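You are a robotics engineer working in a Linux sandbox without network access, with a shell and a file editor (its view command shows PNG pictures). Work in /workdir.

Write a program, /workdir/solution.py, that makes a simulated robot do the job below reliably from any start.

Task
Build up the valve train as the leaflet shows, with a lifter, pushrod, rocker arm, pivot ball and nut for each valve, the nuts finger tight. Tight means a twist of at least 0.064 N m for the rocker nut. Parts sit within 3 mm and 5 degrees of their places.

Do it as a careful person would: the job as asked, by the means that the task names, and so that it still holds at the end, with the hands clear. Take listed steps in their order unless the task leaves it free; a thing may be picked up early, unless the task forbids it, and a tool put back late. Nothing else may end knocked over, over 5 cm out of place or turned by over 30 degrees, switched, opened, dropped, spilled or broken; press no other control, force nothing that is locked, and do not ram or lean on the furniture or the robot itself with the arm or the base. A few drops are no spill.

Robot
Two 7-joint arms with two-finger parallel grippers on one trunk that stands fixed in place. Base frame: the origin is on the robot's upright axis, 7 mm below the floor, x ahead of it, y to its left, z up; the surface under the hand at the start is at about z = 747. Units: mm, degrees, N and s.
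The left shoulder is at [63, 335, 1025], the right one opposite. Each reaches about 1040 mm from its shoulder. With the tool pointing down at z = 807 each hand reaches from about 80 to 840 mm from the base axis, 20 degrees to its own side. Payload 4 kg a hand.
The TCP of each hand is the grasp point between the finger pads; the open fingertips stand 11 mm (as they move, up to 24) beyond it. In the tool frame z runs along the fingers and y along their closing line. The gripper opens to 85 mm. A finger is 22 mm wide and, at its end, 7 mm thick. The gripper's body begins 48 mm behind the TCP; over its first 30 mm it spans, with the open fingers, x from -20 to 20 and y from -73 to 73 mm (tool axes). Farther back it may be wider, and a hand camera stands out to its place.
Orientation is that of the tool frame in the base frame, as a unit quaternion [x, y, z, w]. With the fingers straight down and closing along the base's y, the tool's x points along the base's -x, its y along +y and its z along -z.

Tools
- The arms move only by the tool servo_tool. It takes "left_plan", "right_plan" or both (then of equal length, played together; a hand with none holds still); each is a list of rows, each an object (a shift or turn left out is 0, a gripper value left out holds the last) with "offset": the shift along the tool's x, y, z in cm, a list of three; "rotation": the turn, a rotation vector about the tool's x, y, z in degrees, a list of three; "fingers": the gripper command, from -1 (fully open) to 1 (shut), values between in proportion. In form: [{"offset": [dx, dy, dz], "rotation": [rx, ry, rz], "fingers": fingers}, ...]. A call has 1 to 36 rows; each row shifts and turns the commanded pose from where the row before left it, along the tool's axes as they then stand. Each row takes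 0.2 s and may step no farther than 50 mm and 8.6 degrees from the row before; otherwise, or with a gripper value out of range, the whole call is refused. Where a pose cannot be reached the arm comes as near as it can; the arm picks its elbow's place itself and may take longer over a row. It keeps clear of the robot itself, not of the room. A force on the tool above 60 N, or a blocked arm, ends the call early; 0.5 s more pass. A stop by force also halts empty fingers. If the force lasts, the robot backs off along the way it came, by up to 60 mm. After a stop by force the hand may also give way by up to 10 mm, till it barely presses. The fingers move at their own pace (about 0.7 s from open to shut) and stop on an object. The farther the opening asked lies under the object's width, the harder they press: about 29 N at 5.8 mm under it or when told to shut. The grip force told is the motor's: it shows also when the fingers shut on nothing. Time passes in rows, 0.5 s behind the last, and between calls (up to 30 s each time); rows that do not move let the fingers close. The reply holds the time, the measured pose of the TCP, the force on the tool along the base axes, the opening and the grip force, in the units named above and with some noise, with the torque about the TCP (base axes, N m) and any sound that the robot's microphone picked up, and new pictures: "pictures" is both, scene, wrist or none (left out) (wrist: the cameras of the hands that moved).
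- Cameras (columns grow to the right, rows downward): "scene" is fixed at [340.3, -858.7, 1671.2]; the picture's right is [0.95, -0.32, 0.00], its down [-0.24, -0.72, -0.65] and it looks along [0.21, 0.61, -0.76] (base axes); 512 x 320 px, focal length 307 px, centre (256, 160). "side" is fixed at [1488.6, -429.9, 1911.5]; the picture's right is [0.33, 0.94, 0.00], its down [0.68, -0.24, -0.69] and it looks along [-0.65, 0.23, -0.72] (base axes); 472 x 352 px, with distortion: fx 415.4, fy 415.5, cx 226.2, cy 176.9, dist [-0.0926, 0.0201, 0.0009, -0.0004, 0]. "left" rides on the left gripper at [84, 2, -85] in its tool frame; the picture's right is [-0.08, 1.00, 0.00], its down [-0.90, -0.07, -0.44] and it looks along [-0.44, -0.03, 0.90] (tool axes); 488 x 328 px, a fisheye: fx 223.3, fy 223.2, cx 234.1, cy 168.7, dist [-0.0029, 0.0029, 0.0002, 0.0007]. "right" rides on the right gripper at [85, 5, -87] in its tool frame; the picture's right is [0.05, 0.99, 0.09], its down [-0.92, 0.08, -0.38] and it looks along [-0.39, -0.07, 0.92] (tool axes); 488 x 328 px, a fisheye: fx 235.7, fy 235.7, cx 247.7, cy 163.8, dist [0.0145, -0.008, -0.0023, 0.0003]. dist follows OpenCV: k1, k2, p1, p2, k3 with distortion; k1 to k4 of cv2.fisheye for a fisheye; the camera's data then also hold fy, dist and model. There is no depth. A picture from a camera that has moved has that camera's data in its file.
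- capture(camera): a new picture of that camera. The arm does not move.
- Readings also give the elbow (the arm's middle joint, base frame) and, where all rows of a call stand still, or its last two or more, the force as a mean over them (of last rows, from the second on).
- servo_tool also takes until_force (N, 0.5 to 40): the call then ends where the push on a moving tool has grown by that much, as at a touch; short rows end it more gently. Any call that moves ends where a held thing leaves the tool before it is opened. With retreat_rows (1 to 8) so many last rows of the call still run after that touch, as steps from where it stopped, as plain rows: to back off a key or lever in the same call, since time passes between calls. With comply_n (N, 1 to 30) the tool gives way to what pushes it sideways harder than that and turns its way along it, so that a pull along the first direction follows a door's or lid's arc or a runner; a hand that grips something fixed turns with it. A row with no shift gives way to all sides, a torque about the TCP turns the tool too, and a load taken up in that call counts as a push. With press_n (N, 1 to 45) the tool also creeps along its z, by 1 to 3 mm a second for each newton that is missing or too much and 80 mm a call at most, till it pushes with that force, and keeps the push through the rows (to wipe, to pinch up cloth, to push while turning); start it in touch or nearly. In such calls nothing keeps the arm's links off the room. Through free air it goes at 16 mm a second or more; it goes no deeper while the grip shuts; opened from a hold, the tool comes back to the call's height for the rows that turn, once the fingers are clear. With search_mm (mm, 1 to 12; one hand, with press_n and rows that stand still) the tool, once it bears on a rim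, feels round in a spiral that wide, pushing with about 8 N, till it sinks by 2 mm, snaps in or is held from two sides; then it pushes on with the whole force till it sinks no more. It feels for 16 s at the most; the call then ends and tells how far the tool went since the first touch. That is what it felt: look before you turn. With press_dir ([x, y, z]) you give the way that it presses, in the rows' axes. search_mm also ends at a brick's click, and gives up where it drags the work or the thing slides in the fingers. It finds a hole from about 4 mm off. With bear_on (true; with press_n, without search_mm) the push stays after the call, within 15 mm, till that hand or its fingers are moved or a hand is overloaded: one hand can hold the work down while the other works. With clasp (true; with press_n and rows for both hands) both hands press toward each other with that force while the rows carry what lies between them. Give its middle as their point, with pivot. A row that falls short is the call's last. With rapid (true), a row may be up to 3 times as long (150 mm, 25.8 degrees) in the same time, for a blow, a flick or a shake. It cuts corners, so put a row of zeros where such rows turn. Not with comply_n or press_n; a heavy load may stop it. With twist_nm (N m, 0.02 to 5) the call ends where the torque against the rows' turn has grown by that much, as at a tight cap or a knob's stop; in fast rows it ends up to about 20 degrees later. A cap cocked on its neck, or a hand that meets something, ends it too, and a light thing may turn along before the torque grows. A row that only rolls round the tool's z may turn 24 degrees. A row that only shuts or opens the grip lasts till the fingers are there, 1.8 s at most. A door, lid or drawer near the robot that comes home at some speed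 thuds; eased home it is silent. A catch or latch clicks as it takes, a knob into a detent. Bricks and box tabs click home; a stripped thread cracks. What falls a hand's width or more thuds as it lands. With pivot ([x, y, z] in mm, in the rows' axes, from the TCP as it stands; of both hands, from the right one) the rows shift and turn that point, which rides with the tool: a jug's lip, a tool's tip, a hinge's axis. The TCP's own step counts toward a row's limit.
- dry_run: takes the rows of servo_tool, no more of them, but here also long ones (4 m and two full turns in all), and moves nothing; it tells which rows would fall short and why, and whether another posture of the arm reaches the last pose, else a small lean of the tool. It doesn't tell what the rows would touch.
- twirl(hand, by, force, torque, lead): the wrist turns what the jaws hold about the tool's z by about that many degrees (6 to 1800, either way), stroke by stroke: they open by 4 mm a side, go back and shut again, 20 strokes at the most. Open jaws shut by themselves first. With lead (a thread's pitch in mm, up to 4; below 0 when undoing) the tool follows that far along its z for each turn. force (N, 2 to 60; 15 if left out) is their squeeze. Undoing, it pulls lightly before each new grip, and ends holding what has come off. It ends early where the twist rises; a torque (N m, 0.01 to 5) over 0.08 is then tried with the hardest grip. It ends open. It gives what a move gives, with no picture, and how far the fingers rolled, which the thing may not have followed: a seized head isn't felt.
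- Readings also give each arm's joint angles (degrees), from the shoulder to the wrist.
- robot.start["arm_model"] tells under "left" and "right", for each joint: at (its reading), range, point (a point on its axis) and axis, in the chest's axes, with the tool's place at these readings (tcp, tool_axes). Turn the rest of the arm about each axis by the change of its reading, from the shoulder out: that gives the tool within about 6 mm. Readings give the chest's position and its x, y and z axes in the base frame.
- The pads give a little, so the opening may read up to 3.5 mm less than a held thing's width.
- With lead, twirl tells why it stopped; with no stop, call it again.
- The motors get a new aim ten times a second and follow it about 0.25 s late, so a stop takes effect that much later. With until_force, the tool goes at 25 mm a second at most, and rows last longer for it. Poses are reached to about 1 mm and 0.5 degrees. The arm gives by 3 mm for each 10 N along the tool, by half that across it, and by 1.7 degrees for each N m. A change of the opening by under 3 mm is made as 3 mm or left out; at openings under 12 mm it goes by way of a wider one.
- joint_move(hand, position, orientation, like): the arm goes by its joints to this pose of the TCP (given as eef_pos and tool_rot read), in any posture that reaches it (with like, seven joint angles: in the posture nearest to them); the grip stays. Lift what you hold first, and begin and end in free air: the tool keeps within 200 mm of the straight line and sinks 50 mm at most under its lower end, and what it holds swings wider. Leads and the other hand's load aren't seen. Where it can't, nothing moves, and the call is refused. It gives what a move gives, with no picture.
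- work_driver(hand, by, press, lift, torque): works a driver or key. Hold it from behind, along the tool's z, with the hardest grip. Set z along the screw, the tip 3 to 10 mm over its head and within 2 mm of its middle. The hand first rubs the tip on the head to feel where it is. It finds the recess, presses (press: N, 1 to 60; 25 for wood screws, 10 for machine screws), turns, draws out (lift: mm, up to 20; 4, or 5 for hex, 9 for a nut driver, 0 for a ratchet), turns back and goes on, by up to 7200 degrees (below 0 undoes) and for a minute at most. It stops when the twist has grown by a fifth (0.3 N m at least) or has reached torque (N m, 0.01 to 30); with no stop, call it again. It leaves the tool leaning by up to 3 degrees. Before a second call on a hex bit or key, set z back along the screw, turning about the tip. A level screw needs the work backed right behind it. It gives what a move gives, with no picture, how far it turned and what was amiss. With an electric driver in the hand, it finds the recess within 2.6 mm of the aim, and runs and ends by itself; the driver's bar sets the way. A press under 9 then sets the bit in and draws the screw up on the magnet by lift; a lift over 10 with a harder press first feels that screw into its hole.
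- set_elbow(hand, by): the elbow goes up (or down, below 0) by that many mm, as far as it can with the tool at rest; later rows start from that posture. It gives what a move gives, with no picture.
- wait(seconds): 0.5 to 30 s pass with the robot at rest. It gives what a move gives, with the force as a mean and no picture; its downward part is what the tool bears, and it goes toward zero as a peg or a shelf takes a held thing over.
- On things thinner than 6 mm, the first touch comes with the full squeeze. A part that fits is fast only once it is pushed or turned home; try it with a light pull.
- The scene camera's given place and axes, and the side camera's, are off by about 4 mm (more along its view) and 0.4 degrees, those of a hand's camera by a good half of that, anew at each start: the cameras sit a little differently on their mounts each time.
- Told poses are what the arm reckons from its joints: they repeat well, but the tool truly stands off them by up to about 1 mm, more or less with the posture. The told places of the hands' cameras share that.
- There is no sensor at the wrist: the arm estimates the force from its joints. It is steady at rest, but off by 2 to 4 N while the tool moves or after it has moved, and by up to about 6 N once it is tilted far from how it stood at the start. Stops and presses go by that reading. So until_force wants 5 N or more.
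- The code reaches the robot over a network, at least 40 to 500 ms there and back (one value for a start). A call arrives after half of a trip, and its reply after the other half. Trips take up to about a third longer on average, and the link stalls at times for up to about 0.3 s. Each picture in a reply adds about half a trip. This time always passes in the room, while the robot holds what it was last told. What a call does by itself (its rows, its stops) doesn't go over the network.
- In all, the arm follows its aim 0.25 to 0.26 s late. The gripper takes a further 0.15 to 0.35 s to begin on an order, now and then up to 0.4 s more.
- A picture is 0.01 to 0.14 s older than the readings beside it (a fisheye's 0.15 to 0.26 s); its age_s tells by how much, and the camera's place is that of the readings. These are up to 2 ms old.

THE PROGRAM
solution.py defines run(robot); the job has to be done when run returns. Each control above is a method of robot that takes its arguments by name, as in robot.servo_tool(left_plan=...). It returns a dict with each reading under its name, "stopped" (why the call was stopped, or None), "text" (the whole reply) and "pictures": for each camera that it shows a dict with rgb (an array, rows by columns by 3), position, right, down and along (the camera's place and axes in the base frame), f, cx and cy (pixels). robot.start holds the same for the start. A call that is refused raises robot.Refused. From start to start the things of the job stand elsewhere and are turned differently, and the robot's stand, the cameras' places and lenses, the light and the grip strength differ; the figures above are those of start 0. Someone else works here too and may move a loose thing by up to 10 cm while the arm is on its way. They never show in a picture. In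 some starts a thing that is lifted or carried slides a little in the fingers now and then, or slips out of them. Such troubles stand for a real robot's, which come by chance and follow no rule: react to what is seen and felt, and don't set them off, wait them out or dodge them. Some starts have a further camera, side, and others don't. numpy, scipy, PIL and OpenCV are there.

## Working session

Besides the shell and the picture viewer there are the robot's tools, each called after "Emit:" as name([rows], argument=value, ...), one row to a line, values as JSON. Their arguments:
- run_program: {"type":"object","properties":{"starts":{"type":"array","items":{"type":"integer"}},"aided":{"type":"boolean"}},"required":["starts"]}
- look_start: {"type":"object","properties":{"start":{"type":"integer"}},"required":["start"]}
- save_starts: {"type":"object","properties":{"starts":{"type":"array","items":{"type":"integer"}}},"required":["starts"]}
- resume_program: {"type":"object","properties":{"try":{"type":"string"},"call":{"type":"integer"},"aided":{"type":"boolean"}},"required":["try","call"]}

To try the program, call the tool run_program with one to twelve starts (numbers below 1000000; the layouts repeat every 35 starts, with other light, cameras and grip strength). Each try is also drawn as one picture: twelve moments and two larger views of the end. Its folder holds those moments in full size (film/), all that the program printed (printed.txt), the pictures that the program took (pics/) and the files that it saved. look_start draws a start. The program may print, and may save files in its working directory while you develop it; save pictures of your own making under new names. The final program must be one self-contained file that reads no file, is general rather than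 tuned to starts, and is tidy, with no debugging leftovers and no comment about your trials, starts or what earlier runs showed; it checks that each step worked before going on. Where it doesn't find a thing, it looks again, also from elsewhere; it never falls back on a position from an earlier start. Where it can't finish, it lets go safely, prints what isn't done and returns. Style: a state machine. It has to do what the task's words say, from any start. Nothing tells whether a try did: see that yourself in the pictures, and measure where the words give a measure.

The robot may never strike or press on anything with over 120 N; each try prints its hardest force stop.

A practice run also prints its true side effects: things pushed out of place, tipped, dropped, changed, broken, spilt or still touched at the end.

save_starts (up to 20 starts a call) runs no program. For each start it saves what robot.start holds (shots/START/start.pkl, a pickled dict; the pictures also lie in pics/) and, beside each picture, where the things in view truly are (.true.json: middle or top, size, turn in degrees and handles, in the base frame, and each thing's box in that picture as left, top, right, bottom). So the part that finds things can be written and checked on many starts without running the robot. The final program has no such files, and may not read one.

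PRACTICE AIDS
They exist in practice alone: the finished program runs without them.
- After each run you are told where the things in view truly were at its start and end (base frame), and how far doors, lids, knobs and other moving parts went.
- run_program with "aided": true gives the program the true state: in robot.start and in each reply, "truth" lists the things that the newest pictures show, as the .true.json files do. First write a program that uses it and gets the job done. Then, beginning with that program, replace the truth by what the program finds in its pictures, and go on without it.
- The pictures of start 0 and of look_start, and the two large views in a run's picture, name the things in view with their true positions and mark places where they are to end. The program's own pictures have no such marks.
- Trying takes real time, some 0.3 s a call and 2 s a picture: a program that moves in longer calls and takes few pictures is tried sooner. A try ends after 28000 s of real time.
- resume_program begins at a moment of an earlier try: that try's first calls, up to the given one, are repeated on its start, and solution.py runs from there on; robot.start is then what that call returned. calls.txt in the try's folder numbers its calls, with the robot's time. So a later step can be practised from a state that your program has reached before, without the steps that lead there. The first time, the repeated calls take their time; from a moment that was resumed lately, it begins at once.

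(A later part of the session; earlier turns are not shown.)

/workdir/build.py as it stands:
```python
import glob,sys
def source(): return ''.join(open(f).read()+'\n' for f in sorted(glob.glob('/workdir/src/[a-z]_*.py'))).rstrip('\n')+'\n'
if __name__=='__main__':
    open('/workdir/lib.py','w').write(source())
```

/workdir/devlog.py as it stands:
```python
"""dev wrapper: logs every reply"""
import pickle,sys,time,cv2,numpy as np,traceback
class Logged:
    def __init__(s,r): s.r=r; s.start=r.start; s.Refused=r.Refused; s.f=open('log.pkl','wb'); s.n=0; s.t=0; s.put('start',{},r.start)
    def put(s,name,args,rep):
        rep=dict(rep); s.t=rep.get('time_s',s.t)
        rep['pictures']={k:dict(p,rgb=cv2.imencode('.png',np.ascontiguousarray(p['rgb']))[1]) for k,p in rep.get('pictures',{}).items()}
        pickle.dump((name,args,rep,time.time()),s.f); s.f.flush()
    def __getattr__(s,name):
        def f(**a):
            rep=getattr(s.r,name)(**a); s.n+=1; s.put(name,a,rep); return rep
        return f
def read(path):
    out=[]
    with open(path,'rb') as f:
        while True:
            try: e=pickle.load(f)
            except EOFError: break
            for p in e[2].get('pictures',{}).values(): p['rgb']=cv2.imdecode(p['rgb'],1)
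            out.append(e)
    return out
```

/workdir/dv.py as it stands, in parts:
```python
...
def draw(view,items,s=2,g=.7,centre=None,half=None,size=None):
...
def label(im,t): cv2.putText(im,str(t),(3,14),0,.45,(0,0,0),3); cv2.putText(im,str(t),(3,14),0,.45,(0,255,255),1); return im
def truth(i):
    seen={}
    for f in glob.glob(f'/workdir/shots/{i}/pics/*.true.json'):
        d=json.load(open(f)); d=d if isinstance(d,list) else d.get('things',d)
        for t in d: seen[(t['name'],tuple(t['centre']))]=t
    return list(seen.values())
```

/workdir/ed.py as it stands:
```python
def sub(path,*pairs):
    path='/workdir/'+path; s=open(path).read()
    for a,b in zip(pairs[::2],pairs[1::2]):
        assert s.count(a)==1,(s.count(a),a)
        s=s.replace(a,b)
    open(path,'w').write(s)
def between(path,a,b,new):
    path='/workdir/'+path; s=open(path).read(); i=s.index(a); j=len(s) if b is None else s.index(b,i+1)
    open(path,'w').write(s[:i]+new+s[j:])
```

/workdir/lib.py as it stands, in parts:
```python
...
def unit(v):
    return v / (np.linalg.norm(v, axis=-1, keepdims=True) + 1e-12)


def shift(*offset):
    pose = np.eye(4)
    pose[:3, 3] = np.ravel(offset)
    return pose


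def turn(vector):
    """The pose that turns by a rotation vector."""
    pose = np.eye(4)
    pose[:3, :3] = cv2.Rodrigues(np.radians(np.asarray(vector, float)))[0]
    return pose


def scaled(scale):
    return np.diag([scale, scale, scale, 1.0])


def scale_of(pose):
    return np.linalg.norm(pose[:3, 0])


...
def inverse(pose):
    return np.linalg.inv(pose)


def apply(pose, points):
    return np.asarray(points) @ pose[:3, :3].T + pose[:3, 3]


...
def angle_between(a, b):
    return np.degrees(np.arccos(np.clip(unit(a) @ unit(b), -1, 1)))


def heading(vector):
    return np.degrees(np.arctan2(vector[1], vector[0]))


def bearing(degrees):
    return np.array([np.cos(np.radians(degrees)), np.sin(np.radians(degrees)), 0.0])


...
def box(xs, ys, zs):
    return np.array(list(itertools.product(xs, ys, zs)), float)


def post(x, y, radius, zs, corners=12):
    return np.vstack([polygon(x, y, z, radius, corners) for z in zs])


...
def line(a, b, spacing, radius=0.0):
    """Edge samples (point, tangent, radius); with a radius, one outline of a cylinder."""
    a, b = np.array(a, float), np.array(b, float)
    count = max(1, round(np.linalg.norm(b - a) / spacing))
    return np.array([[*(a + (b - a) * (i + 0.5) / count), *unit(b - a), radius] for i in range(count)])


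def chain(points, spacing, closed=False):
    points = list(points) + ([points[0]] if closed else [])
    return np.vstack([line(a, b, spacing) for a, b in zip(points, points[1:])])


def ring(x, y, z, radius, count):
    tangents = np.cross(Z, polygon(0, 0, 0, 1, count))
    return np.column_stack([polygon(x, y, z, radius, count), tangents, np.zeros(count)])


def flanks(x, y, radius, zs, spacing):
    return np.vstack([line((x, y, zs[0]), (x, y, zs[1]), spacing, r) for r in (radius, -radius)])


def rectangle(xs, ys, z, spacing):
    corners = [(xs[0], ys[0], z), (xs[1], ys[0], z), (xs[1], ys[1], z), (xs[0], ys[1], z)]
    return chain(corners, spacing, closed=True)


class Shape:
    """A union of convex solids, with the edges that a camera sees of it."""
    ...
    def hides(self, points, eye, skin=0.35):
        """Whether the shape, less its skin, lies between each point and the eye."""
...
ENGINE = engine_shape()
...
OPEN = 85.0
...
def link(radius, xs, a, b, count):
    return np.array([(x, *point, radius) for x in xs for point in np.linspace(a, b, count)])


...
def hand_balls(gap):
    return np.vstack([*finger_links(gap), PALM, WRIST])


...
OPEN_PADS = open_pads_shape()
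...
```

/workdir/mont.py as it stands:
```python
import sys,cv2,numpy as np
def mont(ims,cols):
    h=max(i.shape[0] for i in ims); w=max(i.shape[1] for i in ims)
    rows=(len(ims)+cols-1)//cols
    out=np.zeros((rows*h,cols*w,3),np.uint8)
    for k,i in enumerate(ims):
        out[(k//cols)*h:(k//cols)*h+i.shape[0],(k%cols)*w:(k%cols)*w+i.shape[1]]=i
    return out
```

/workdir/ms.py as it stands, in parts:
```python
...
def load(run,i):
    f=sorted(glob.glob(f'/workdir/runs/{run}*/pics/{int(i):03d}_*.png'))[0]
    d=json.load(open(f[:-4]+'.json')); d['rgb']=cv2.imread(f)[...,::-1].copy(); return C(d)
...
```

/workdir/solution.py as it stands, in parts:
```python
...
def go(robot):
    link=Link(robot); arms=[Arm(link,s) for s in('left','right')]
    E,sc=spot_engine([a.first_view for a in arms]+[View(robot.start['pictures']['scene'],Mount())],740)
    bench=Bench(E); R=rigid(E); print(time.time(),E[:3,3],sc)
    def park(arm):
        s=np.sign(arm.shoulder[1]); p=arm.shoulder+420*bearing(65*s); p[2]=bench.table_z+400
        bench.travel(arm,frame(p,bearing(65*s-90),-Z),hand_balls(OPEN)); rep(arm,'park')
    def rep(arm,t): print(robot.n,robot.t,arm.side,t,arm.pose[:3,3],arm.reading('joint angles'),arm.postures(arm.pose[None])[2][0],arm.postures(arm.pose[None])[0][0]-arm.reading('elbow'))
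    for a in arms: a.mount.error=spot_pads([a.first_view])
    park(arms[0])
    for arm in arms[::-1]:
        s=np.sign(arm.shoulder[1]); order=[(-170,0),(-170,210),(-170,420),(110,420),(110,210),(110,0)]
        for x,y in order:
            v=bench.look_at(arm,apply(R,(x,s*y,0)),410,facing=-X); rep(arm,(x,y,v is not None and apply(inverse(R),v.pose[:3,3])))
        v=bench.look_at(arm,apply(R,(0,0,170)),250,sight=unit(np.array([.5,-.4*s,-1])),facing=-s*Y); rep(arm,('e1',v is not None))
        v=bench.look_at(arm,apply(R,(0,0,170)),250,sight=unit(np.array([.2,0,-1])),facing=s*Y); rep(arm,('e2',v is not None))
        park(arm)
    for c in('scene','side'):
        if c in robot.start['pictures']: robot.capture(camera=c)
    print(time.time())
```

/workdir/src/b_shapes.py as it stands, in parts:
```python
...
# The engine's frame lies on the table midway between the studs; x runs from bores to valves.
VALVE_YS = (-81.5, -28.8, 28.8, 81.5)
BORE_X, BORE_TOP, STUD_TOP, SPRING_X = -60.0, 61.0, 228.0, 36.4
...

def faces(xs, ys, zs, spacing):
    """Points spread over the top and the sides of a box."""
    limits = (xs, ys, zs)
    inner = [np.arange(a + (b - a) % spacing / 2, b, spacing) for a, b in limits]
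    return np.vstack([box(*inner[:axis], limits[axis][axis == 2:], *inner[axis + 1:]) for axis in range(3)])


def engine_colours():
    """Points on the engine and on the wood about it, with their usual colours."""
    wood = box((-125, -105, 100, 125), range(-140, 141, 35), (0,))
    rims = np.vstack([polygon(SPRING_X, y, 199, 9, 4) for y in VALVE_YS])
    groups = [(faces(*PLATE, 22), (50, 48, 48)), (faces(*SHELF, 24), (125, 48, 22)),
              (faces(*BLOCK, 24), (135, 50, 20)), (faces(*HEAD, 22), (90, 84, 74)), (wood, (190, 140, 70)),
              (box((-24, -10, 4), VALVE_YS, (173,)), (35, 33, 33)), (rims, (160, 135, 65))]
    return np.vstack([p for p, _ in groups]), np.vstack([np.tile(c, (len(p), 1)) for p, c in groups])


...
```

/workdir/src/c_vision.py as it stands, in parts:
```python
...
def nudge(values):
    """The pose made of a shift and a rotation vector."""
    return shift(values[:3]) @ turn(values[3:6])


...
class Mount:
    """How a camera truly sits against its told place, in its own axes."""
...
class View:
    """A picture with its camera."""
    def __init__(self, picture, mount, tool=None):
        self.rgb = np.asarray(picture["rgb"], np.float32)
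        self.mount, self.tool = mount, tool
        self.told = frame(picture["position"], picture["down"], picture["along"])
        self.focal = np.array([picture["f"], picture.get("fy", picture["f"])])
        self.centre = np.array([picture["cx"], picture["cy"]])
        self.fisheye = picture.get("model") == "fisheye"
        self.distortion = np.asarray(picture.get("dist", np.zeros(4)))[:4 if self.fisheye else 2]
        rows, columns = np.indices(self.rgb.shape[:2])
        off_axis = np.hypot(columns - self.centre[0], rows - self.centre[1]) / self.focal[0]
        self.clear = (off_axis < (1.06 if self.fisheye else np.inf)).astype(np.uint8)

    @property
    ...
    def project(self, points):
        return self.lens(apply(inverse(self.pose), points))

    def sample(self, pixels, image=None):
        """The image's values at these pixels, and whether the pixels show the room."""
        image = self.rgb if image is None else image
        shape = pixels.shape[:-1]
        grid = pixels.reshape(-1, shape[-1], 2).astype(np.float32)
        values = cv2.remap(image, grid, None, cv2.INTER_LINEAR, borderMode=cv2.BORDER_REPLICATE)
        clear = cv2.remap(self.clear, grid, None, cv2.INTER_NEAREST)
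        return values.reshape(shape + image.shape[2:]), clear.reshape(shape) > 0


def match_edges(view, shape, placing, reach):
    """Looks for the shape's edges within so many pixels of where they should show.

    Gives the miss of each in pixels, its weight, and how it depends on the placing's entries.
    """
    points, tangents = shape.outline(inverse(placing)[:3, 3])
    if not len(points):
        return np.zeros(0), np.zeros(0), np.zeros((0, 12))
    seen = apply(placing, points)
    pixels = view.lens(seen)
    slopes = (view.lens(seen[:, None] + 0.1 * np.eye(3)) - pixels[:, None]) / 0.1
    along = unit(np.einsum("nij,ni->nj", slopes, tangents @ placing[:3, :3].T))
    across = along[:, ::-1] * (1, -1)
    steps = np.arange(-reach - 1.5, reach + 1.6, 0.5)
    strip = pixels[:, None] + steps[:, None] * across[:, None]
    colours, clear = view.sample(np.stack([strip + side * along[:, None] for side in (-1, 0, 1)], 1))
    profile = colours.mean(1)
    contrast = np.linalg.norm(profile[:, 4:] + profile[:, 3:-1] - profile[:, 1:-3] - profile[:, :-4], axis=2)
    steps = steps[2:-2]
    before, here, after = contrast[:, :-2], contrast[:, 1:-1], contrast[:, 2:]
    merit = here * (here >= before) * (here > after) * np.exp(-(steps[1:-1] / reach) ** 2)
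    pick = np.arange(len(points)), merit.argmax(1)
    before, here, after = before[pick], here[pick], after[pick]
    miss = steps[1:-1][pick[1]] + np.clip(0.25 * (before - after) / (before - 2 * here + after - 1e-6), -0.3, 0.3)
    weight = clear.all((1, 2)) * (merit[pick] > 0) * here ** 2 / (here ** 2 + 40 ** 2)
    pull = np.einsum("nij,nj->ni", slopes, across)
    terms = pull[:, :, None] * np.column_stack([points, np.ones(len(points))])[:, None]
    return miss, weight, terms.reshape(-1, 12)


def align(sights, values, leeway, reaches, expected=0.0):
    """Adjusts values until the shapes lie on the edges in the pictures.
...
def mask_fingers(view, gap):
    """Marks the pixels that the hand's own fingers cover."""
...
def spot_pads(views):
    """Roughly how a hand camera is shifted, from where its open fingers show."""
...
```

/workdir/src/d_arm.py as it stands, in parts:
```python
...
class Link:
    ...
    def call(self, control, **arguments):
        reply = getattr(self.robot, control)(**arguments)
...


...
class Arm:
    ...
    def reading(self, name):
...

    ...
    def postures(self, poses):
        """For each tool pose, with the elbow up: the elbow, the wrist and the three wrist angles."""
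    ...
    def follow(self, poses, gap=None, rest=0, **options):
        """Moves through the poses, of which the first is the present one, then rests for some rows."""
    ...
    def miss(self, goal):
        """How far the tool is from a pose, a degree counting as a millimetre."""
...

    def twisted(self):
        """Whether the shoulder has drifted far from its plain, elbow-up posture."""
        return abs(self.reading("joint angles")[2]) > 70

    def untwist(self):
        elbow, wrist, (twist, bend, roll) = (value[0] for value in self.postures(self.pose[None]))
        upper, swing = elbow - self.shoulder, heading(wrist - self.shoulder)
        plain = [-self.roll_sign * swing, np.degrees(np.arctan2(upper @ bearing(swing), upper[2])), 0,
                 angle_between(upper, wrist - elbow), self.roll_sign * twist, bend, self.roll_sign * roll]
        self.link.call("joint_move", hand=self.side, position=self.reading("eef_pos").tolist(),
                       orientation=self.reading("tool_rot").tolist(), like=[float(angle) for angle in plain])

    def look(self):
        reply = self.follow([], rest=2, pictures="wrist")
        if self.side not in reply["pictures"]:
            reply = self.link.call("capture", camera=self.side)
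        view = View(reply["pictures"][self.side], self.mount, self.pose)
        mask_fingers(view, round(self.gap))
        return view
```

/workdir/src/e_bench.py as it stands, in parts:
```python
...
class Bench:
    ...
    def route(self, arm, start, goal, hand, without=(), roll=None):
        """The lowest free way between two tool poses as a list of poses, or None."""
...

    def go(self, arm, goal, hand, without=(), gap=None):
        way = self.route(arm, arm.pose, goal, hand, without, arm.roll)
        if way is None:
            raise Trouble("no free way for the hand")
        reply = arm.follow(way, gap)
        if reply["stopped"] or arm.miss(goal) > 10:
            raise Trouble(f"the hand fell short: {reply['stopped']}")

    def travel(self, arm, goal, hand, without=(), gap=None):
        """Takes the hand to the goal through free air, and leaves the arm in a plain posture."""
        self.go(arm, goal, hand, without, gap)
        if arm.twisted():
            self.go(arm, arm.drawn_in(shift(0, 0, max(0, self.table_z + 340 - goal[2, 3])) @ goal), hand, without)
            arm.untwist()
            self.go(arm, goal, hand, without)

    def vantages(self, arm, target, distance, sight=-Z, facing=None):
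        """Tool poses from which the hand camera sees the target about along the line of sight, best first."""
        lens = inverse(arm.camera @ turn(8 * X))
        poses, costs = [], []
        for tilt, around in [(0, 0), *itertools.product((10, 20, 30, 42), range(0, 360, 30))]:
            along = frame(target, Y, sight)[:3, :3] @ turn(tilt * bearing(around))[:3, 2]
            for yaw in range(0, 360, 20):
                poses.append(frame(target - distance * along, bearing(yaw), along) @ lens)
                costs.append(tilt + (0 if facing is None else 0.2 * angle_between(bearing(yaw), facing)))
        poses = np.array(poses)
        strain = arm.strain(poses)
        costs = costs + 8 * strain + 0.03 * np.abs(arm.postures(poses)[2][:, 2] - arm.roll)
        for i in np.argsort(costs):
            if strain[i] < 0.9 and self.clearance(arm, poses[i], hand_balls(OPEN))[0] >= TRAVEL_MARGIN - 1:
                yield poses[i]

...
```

```bash
cd /workdir && python - <<'E'
from ed import *
between('src/d_arm.py','    def twisted','    def untwist','''    def twisted(self):
        """Whether the shoulder has drifted from its plain, elbow-up posture."""
        return abs(self.reading("joint angles")[2]) > 45

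    def centre_wrist(self):
        count = int(abs(self.roll) // 22) + 1
        self.follow([self.pose @ turn(-self.roll * i / count * Z) for i in range(count + 1)])

    def raise_elbow(self):
        sag = self.postures(self.pose[None])[0][0, 2] - self.reading("elbow")[2]
        if sag > 8:
            self.link.call("set_elbow", hand=self.side, by=float(sag))

    def upright(self):
        """The pose nearby at which the upper arm stands upright, so that it can turn on the spot."""
        elbow, wrist, _ = (value[0] for value in self.postures(self.pose[None]))
        if angle_between(elbow - self.shoulder, Z) < 12:
            return self.pose
        return shift(self.shoulder + 310 * bearing(heading(wrist - self.shoulder)) + 380 * Z - wrist) @ self.pose

''')
between('src/e_bench.py','    def travel','    def vantages','''    def relax(self, arm, hand, without=()):
        """Brings a drifted arm back to its plain posture; the hand ends where it was."""
        pose = arm.pose
        if arm.twisted():
            arm.raise_elbow()
        if arm.twisted():
            self.go(arm, arm.upright(), hand, without)
            arm.untwist()
            self.go(arm, pose, hand, without)

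    def travel(self, arm, goal, hand, without=(), gap=None):
        self.go(arm, goal, hand, without, gap)
        self.relax(arm, hand, without)

''')
sub('src/e_bench.py','''gap=None):
        way = self.route(''','''gap=None):
        if arm.miss(goal) < 0.5 and gap in (None, arm.opening):
            return
        way = self.route(''')
sub('solution.py',"    park(arms[0])\n","    for a in arms:\n        a.centre_wrist(); rep(a,'centre'); bench.relax(a,hand_balls(OPEN)); rep(a,'relax')\n    park(arms[0])\n")
E
cat >> src/c_vision.py <<'E'


def calibrate(views, engine, reaches):
    """Fits the engine's pose and scale together with the mounts of the hand cameras."""
    mounts = list({id(view.mount): view.mount for view in views}.values())

    def place(values):
        for i, mount in enumerate(mounts):
            mount.error = values[5 + 6 * i:11 + 6 * i]
        return shift(values[:3]) @ engine @ turn(values[3] * Z) @ scaled(1 + values[4] / 100)

    def sights(values):
        pose = place(values)
        cameras = [(view, inverse(view.pose)) for view in views]
        return ([(view, ENGINE, camera @ pose) for view, camera in cameras]
                + [(view, OPEN_PADS, camera @ view.tool) for view, camera in cameras])

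    values = np.concatenate([np.zeros(5), *(mount.error for mount in mounts)])
    return place(align(sights, values, [30, 30, 30, 10, 10] + len(mounts) * [3, 3, 4, 0.3, 0.3, 0.3], reaches))


def agreement(views, shape, pose):
    """The share of the shape's edges in view that lie on edges in the pictures."""
    matches = [match_edges(view, shape, inverse(view.pose) @ pose, 2) for view in views]
    hits = sum(weight @ (np.abs(miss) < 0.8) for miss, weight, _ in matches)
    return hits / (sum(np.count_nonzero(weight) for _, weight, _ in matches) + 1)
E
cat >> dv.py <<'E'
import devlog
def tool_pose(d,h):
    T=shift(d[h+'_eef_pos']);T[:3,:3]=Rotation.from_quat(d[h+'_tool_rot']).as_matrix();return T
def load_views(path,n=None):
    L=devlog.read(path+'/log.pkl'); M={h:Mount() for h in('left','right')}; V=[]; last={}
    for i,(name,a,r,_) in enumerate(L):
        last.update(r)
        for h,p in r.get('pictures',{}).items():
            if h in M and (n is None or len(V)<n):
                v=View(p,M[h],tool_pose(last,h)); v.side=h; v.call=i; v.gap=last[h+'_finger_gap']
                if i==0: M[h].error=spot_pads([v])
                mask_fingers(v,round(v.gap)); V.append(v)
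    return L,M,V
SURV={int(p.split('start')[1]):p for p in sorted(glob.glob('/workdir/runs/01[2-3]_start*')) if int(p.split('start')[1]) not in (3,12,17)}
E
cat > t6.py <<'E'
from dv import *
C=pickle.load(open('coarse.pkl','rb')); out={}
for s,p in sorted(SURV.items()):
    L,M,V=load_views(p); t=time.time()
    fo={}
    for h in M:
        vs=[v for v in V if v.side==h]
        fo[h]=align(lambda e:[(v,OPEN_PADS,inverse(v.told@nudge(e))@v.tool) for v in vs],M[h].error,[3,3,3,.01,.01,.01],(3,2,2))
    E=calibrate(V,C[s],(10,8,6,4,3,2,2,1.5))
    T=truth(s); tz=min(t['foot_top_z'][0] for t in T); rod=max(t['size'][2] for t in T)
    print(s,E[:3,3],'dz %.1f'%(E[2,3]-tz),'%.2f'%heading(E[:3,0]),'s %.4f rod/s %.1f'%(scale_of(E),rod/scale_of(E)),'ag %.2f'%agreement(V,ENGINE,E),M['left'].error,M['right'].error,round(time.time()-t,1))
    out[s]=(E,{h:M[h].error for h in M})
    if s==0: cv2.imwrite('v/a.png',mont([draw(V[i],[(ENGINE,E),(OPEN_PADS,V[i].tool)],centre=apply(E,[0,0,120]),half=130,size=780) for i in (8,9,16,17)],2))
pickle.dump(out,open('calib.pkl','wb'))
E
python t6.py
```

```text
0 [ 618.09 -160.95  744.96] dz -1.0 2.29 s 1.0042 rod/s 138.4 ag 0.51 [-2.63  3.82  0.18  0.1   0.12  0.02] [-1.41  0.71 -5.4  -0.2   0.25 -0.2 ] 0.4
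1 [ 468.41 -109.05  739.13] dz 0.1 -1.42 s 0.9884 rod/s 138.6 ag 0.57 [-0.28 -1.83  0.76  0.04 -0.04 -0.08] [-1.01  1.36 -3.95  0.05 -0.18  0.16] 0.4
2 [600.21 -85.29 730.88] dz 2.9 2.52 s 0.9495 rod/s 139.0 ag 0.62 [-0.33  1.68  6.16 -0.16  0.08  0.22] [ 3.58 -1.56  2.69  0.02  0.19  0.07] 0.4
6 [507.63 257.51 739.34] dz 6.3 4.69 s 1.0655 rod/s 138.9 ag 0.50 [-4.59 -1.31 -0.49 -0.16 -0.   -0.2 ] [ 0.24  0.77 -1.73 -0.27  0.09 -0.21] 0.4
7 [ 621.26 -164.83  748.39] dz 2.4 -7.02 s 1.0686 rod/s 138.5 ag 0.57 [-2.09  0.67 -2.39 -0.01  0.09  0.03] [-0.23 -2.98 -0.51 -0.29  0.11  0.12] 0.4
8 [ 500.21 -191.67  730.35] dz -1.7 -1.71 s 1.0322 rod/s 139.5 ag 0.57 [-1.51 -1.43 -3.06  0.03  0.04 -0.08] [ 2.78  0.95 -0.54 -0.28  0.23 -0.15] 0.4
13 [686.26 -12.46 736.44] dz 4.4 -0.55 s 1.0508 rod/s 138.9 ag 0.56 [-1.9   0.11  1.09  0.08  0.17 -0.03] [-0.34  0.44  1.91  0.08 -0.01 -0.19] 0.4
16 [ 499.84 -217.44  744.6 ] dz -0.4 -2.67 s 1.0366 rod/s 138.9 ag 0.55 [-3.13 -0.3  -4.36  0.02 -0.11  0.37] [-1.11 -1.14 -3.04  0.08  0.18 -0.16] 0.4
21 [ 468.56 -150.96  745.86] dz -0.1 -3.39 s 1.0165 rod/s 138.7 ag 0.54 [-0.81  2.    5.55  0.1  -0.2   0.33] [ 2.05  3.1  -1.3  -0.19  0.16 -0.21] 0.4
25 [462.1   42.86 741.44] dz -0.6 -0.39 s 0.9908 rod/s 138.3 ag 0.55 [-0.44  2.76  0.97 -0.1   0.27 -0.01] [ 3.97  2.41 -0.65 -0.16  0.07 -0.01] 0.4
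30 [601.25 -85.89 749.06] dz -0.9 4.61 s 0.9970 rod/s 138.4 ag 0.58 [-0.04  0.59  1.51 -0.28  0.26 -0.26] [ 1.9   0.58 -1.99  0.05  0.09 -0.11] 0.4
34 [ 483.64 -106.43  737.36] dz 3.4 -3.27 s 1.0872 rod/s 138.9 ag 0.53 [-4.09  2.86 -0.79  0.04 -0.02  0.1 ] [ 1.55 -0.05  1.71  0.02  0.14  0.05] 0.4
```

View /workdir/v/a.png

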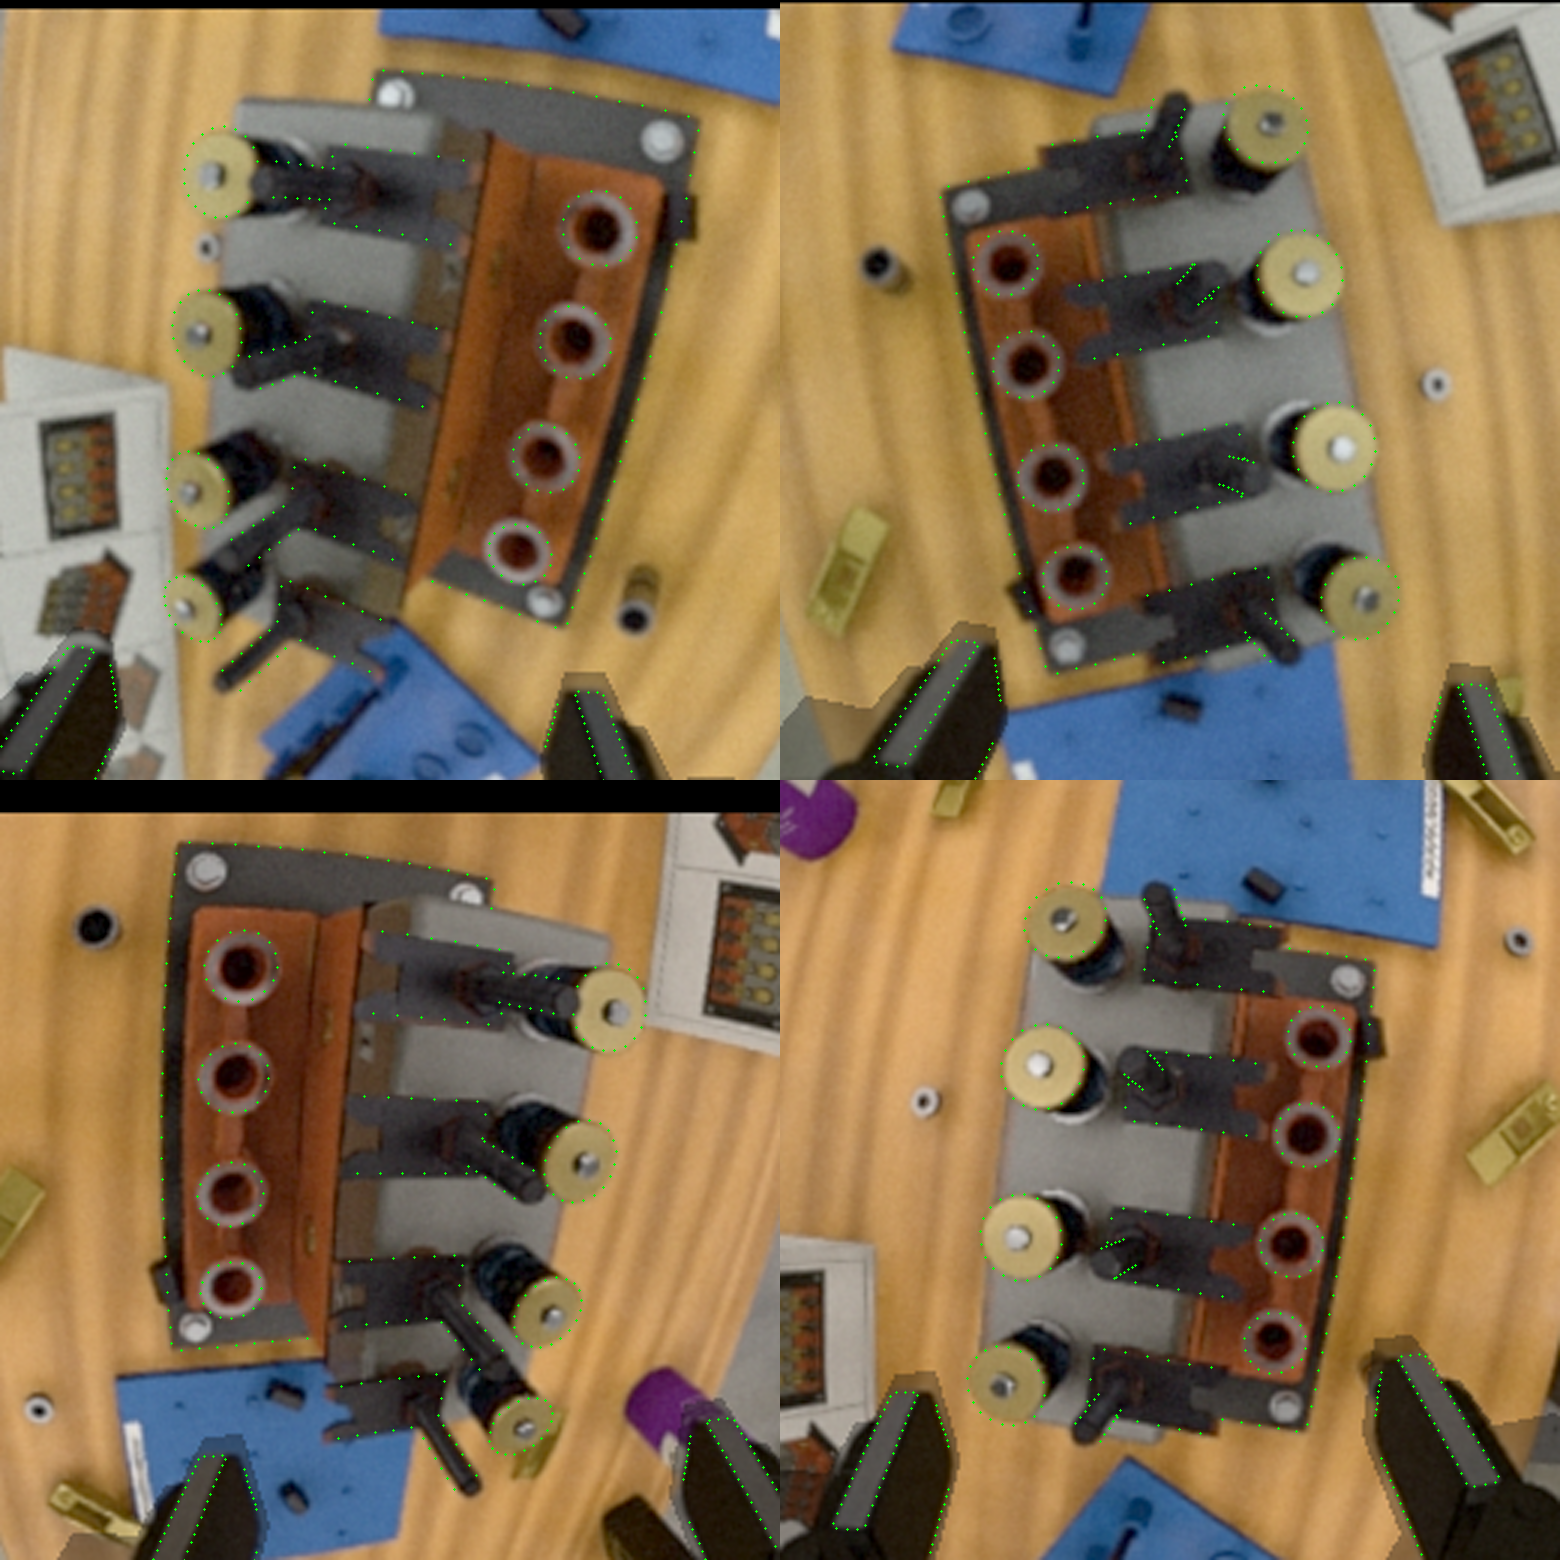

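```bash
cd /workdir && python - <<'E'
from ed import *
sub('src/c_vision.py','''        self.clear = (off_axis < (1.06 if self.fisheye else np.inf)).astype(np.uint8)
''','''        self.lit = (off_axis < (1.06 if self.fisheye else np.inf)).astype(np.uint8)
        self.clear = self.lit.copy()
''','def sample(self, pixels, image=None):','def sample(self, pixels, image=None, fingers_too=False):',
'cv2.remap(self.clear, grid,','cv2.remap(self.lit if fingers_too else self.clear, grid,',
'''    colours, clear = view.sample(np.stack([strip + side * along[:, None] for side in (-1, 0, 1)], 1))
''','''    strips = np.stack([strip + side * along[:, None] for side in (-1, 0, 1)], 1)
    colours, clear = view.sample(strips, fingers_too=shape is OPEN_PADS)
''')
E
cat > t7.py <<'E'
from dv import *
import copy
CAL=pickle.load(open('calib.pkl','rb'))
P=dict(px0=-93,px1=85,py=148,pz=8,bx=-60,bz=61,br=16.5,bri=11.5,rx=36.4,rz=199,rr=14.5,gw=13,gx=12,gz=173,sr=4.7,y1=28.8,bolx0=-77,bolx1=68,boly=134,bolr=9.5,hx0=-17,hx1=66,hy=110,hz=97,gt=-37,shx=-82,shy=109,shz=20)
names=list(P)
def edges(p):
    g=type('o',(),dict(zip(names,p))); e=[];lab=[]
    def add(n,x): e.append(x);lab.extend([n]*len(x))
    def ln(a,b,n,r=0): return line(a,b,np.linalg.norm(np.subtract(a,b))/n,r)
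    def rect(xs,ys,z,n): c=[(xs[0],ys[0],z),(xs[1],ys[0],z),(xs[1],ys[1],z),(xs[0],ys[1],z)]; return np.vstack([ln(c[i],c[(i+1)%4],n) for i in range(4)])
    add('plate',rect((g.px0,g.px1),(-g.py,g.py),g.pz,20)); add('gask',rect((g.hx0,g.hx1),(-g.hy,g.hy),g.hz,10)); add('shelf',rect((g.shx,0),(-g.shy,g.shy),g.shz,10))
    for x in(g.bolx0,g.bolx1):
        for y in(-g.boly,g.boly): add('bolt',ring(x,y,g.pz+1,g.bolr,10))
    for y in(-81.5,-g.y1,g.y1,81.5):
        add('bore',ring(g.bx,y,g.bz,g.br,16));add('borei',ring(g.bx,y,g.bz,g.bri,16));add('ret',ring(g.rx,y,g.rz,g.rr,20));add('stud',flanks(0,y,g.sr,(190,226),6))
        add('guide',np.vstack([ln((-34,y-g.gw,g.gz),(g.gx,y-g.gw,g.gz),6),ln((-34,y+g.gw,g.gz),(g.gx,y+g.gw,g.gz),6),ln((g.gx,y-g.gw,g.gz),(g.gx,y+g.gw,g.gz),4)]))
        add('gtip',np.vstack([ln((g.gt,y+s*9,g.gz),(g.gt,y+s*12,g.gz),1) for s in(1,-1)]))
    return np.vstack(e),np.array(lab)
class Sh:
    def __init__(s,e): s.e=e
    def pts(s,e,eye): return e[:,:3]+e[:,6:]*unit(np.cross(e[:,3:6],e[:,:3]-eye))
    def outline(s,eye):
        p=s.pts(s.e,eye); s.seen=~ENGINE.hides(p,eye,1.6); s.eye=eye; return p[s.seen],s.e[s.seen,3:6]
D={}
for s,path in sorted(SURV.items()):
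    L,M,V=load_views(path); E,er=CAL[s]
    for h in M: M[h].error=er[h]
    tz=np.median([t['centre'][2]-t['size'][2]/2 for t in truth(s) if t['name'][:3] in('hyd','piv','pre') and t['tilt']==0 and t['foot_top_z'][0]<E[2,3]+5]); D[s]=[E,M,V,tz]
p=np.array(list(P.values()),float);K=len(p)
for it,reach in enumerate((2.5,2,2,1.5,1.5,1.5)):
    e,lab=edges(p); de=[edges(p+.01*d)[0] for d in np.eye(K)]; sh=Sh(e)
    N=K+17*len(D);H=np.eye(N)*1e-2;b=np.zeros(N);st={}
    for j,(s,(E,M,V,tz)) in enumerate(D.items()):
        x0=np.r_[np.zeros(5),M['left'].error,M['right'].error]
        def pl(v,x): o=5+6*(v.side=='right'); return inverse(v.told@nudge(x[o:o+6]))@shift(x[:3])@E@turn(x[3]*Z)@scaled(1+x[4]/100)
        idx=np.r_[np.arange(K),K+17*j+np.arange(17)]
        for v in V:
            A=pl(v,x0); m,w,T=match_edges(v,sh,A,reach)
            J=T@np.array([(pl(v,x0+1e-3*d)-A)[:3].ravel()/1e-3 for d in np.eye(17)]).T
            g=T.reshape(-1,3,4)[:,:,3]@A[:3,:3]; p0=sh.pts(e,sh.eye)
            Jp=np.array([((sh.pts(d,sh.eye)-p0)[sh.seen]*g).sum(1)/.01 for d in de]).T
            J=np.hstack([Jp,J]); tr=w/(1+(m/(.4*reach))**2)**2
            H[np.ix_(idx,idx)]+=J.T@(J*tr[:,None]); b[idx]+=J.T@(tr*m)
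            for l,mm,ww in zip(lab[sh.seen],m,w):
                if ww>0: st.setdefault(l,[]).append((mm,ww))
        k=K+17*j+2;H[k,k]+=2;b[k]+=2*(tz-E[2,3])
    d=np.linalg.solve(H,b);p+=d[:K]
    for j,(s,(E,M,V,tz)) in enumerate(D.items()):
        x=d[K+17*j:K+17*j+17]; D[s][0]=shift(x[:3])@E@turn(x[3]*Z)@scaled(1+x[4]/100); M['left'].error=M['left'].error+x[5:11];M['right'].error=M['right'].error+x[11:]
print({n:round(float(v),2) for n,v in zip(names,p)})
for l,a in st.items(): a=np.array(a); print(l,len(a),'w %.2f mad %.2f'%(a[:,1].mean(),np.median(abs(a[:,0]))))
ds=[]
for s,(E,M,V,tz) in D.items():
    o=[]
    for h in M:
        vs=[v for v in V if v.side==h]; e0=M[h].error.copy()
        e1=align(lambda e:[(v,OPEN_PADS,inverse(v.told@nudge(e))@v.tool) for v in vs],e0,[3,3,3,.001,.001,.001],(4,3,2,2),e0)
        v=vs[0];o.append((inverse(v.tool)@v.told@nudge(e1)@inverse(v.pose)@v.tool)[:3,3])
    ds+=o;print(s,'dz %.1f'%(E[2,3]-tz),'%.4f'%scale_of(E),*o)
print(np.mean(ds,0),np.std(ds,0))
pickle.dump({s:(E,{h:M[h].error for h in M}) for s,(E,M,V,tz) in D.items()},open('calib2.pkl','wb'))
E
python t7.py
```

```text
{'px0': -95.59, 'px1': 85.94, 'py': 151.3, 'pz': 6.22, 'bx': -60.4, 'bz': 61.46, 'br': 17.51, 'bri': 10.78, 'rx': 36.45, 'rz': 201.88, 'rr': 14.43, 'gw': 14.32, 'gx': 12.55, 'gz': 177.18, 'sr': 4.78, 'y1': 29.19, 'bolx0': -78.18, 'bolx1': 69.04, 'boly': 134.08, 'bolr': 10.14, 'hx0': -19.06, 'hx1': 68.16, 'hy': 113.94, 'hz': 101.84, 'gt': -39.93, 'shx': -83.4, 'shy': 113.05, 'shz': 24.51}
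plate 10350 w 0.85 mad 0.27
gask 3497 w 0.79 mad 0.20
shelf 4176 w 0.77 mad 0.37
bolt 5327 w 0.91 mad 0.27
bore 11008 w 0.82 mad 0.27
borei 11261 w 0.89 mad 0.29
ret 9377 w 0.85 mad 0.41
stud 5413 w 0.69 mad 0.32
guide 8638 w 0.76 mad 0.35
gtip 1284 w 0.70 mad 0.47
0 dz -1.1 0.9892 [-0.47 -0.27  0.44] [-0.31 -0.06  0.26]
1 dz 0.5 0.9737 [-0.3   0.06  0.74] [-0.21 -0.    1.32]
2 dz -0.3 0.9347 [-0.26 -0.73  1.33] [-0.47  0.02  0.63]
6 dz 0.8 1.0487 [-0.08 -0.14  0.22] [-1.14 -0.7   0.49]
7 dz 0.1 1.0543 [-0.21 -0.34  1.36] [-0.24  0.03  0.92]
8 dz -0.7 1.0186 [-0.41 -0.59  0.66] [-0.04 -0.18  0.18]
13 dz 0.6 1.0355 [-0.23 -0.18  1.48] [-0.05 -0.23  1.11]
16 dz 0.0 1.0219 [-0.25 -0.86  0.27] [-0.2  -0.04  1.67]
21 dz -0.3 1.0018 [ 0.55 -0.54  0.  ] [-0.07 -0.8   0.68]
25 dz -0.2 0.9749 [-0.43 -0.19  0.29] [-0.4  -0.09  0.65]
30 dz 0.0 0.9825 [-0.38 -0.46  0.66] [-0.16 -0.15  0.96]
34 dz 0.4 1.0740 [-0.15 -0.17  1.16] [-0.25 -0.09  1.56]
[-0.26 -0.28  0.79] [0.27 0.28 0.48]
```

```bash
cd /workdir && python - <<'E'
from ed import *
sub('src/c_vision.py','self.centre = np.array([picture["cx"], picture["cy"]])','self.centre = np.array([picture["cx"], picture["cy"]]) - 0.5')
sub('t7.py',"calib.pkl","calib2.pkl","names=list(P)","P.update({'px0': -95.59, 'px1': 85.94, 'py': 151.3, 'pz': 8.1, 'bx': -60.4, 'bz': 61.46, 'br': 17.51, 'bri': 10.78, 'rx': 36.45, 'rz': 201.88, 'rr': 14.43, 'gw': 14.32, 'gx': 12.55, 'gz': 177.18, 'sr': 4.78, 'y1': 29.19, 'bolx0': -78.18, 'bolx1': 69.04, 'boly': 134.08, 'bolr': 10.14, 'hx0': -19.06, 'hx1': 68.16, 'hy': 113.94, 'hz': 101.84, 'gt': -39.93, 'shx': -83.4, 'shy': 113.05, 'shz': 24.51})\nnames=list(P)")
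between('src/b_shapes.py','VALVE_YS =','def faces','''VALVE_YS = (-81.5, -29.2, 29.2, 81.5)
BORE_X, BORE_TOP, STUD_TOP, SPRING_X, SPRING_TOP, GUIDE_TOP = -60.4, 61.5, 230.5, 36.4, 201.9, 177.2
PLATE = ((-95.4, 85.8), (-151, 151), (0, 8))
SHELF = ((-83.4, -17), (-112.5, 112.5), (8, 24))
BLOCK = ((-17.5, 67), (-112.5, 112.5), (8, 101))
HEAD = ((-18, 67.5), (-113, 113), (101, 161))


def engine_shape():
    solids = [box(*PLATE), box(*SHELF), box(*BLOCK), box(*HEAD), box((-66, -54), (-81, 81), (20, 50))]
    edges = [rectangle(*PLATE[:2], 8, 12)]
    for x, y in itertools.product((-78.2, 69), (-134, 134)):
        solids.append(post(x, y, 10, (8, 16), 8))
    for y in VALVE_YS:
        guide = [(-36, y - 14.3), (12.5, y - 14.3), (12.5, y + 14.3), (-36, y + 14.3)]
        solids += [post(BORE_X, y, 17.5, (20, BORE_TOP)), post(0, y, 13, (161, 174), 8),
                   box((-40, 12.5), (y - 14.3, y + 14.3), (174, GUIDE_TOP)),
                   post(0, y, 4.8, (GUIDE_TOP, STUD_TOP), 8), post(SPRING_X, y, 14.4, (161, SPRING_TOP))]
        edges += [ring(BORE_X, y, BORE_TOP, 17.5, 16), ring(SPRING_X, y, SPRING_TOP, 14.4, 20),
                  flanks(0, y, 4.8, (192, 228), 6), chain([(*corner, GUIDE_TOP) for corner in guide], 8)]
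    return Shape(solids, edges)


''')
sub('src/b_shapes.py','y, 199, 9, 4','y, SPRING_TOP, 9, 4','VALVE_YS, (173,))','VALVE_YS, (GUIDE_TOP,))')
E
python t7.py | grep -v dz; cat > t8.py <<'E'
from dv import *
CAL=pickle.load(open('calib2.pkl','rb'));D=[]
sz={}
for s,path in sorted(SURV.items()):
    L,M,V=load_views(path); E,er=CAL[s]
    for h in M: M[h].error=er[h]
    D+=[(v,E) for v in V]
    for t in truth(s): sz.setdefault(t['name'],[]).append(np.array(t['size'])/scale_of(E))
for n,a in sz.items(): print(n,np.mean(a,0))
print(np.mean([e[h] for E,e in CAL.values() for h in e],0))
def med(o,ex,ey,xr,yr,s,cond,ys=(0,)):
    G=np.array(o,float)+np.arange(*xr,1/s)[None,:,None]*ex+np.arange(yr[1],yr[0],-1/s)[:,None,None]*ey; A=[]
    for v,E in D:
        for y in ys:
            if cond(apply(inverse(E),v.pose[:3,3])-(0,y,0)):
                c,ok=v.sample(v.project(apply(E,G+(0,y,0))))
                if ok.mean()>.97: A.append(c.astype(np.uint8))
    im=(255*(np.median(A,0)[...,::-1]/255)**.55).astype(np.uint8).copy()
    for x in range(-200,200,10):
        for y in range(-200,300,10): cv2.circle(im,(round((x-xr[0])*s),round((yr[1]-y)*s)),1,(255,255,0) if x%50 or y%50 else (255,0,255),-1)
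    return label(im,(o,xr,yr,len(A)))
ims=[med((0,0,177.2),X,Y,(-55,30),(-35,35),6,lambda e:abs(e[1])<45 and abs(e[0]+30)<110,VALVE_YS),
 med((0,0,61.5),X,Y,(-100,-15),(-35,35),6,lambda e:abs(e[1])<60 and -180<e[0]<-70,VALVE_YS),
 med((0,0,0),X,Z,(-55,60),(150,245),4.4,lambda e:e[1]>250,(81.5,)),
 med((0,112.5,0),X,Z,(-100,95),(-5,170),2.6,lambda e:e[1]>330),
 med((0,0,0),Y,Z,(-55,60),(150,245),4.4,lambda e:e[0]<-150 and abs(e[1])<150,(29.2,)),
 med((0,0,8),X,Y,(-105,95),(10,170),2.6,lambda e:130<e[1]<260)]
cv2.imwrite('v/a.png',mont(ims,3))
E
python t8.py
```

```text
{'px0': -95.65, 'px1': 85.93, 'py': 151.51, 'pz': 5.79, 'bx': -60.45, 'bz': 61.64, 'br': 17.53, 'bri': 10.78, 'rx': 36.45, 'rz': 202.01, 'rr': 14.4, 'gw': 14.33, 'gx': 12.56, 'gz': 177.4, 'sr': 4.78, 'y1': 29.2, 'bolx0': -78.25, 'bolx1': 69.03, 'boly': 134.15, 'bolr': 10.0, 'hx0': -19.12, 'hx1': 68.17, 'hy': 114.0, 'hz': 102.05, 'gt': -40.16, 'shx': -83.5, 'shy': 113.16, 'shz': 24.94}
plate 9996 w 0.86 mad 0.24
gask 3107 w 0.83 mad 0.18
shelf 3977 w 0.79 mad 0.33
bolt 4054 w 0.92 mad 0.27
bore 10780 w 0.82 mad 0.27
borei 10882 w 0.90 mad 0.28
ret 9402 w 0.85 mad 0.42
stud 5440 w 0.69 mad 0.32
guide 8603 w 0.76 mad 0.34
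gtip 1281 w 0.70 mad 0.44
[-0.28 -0.28  0.88] [0.26 0.29 0.5 ]
hydraulic lifter [21.56 21.56 50.23]
pushrod [  8.02   7.68 140.85]
pressed rocker arm [26.35 77.65 18.18]
pivot ball [19.57 19.57 11.07]
rocker nut [15.77 18.64 24.38]
[-0.53  0.66 -0.72  0.05 -0.02 -0.01]
```

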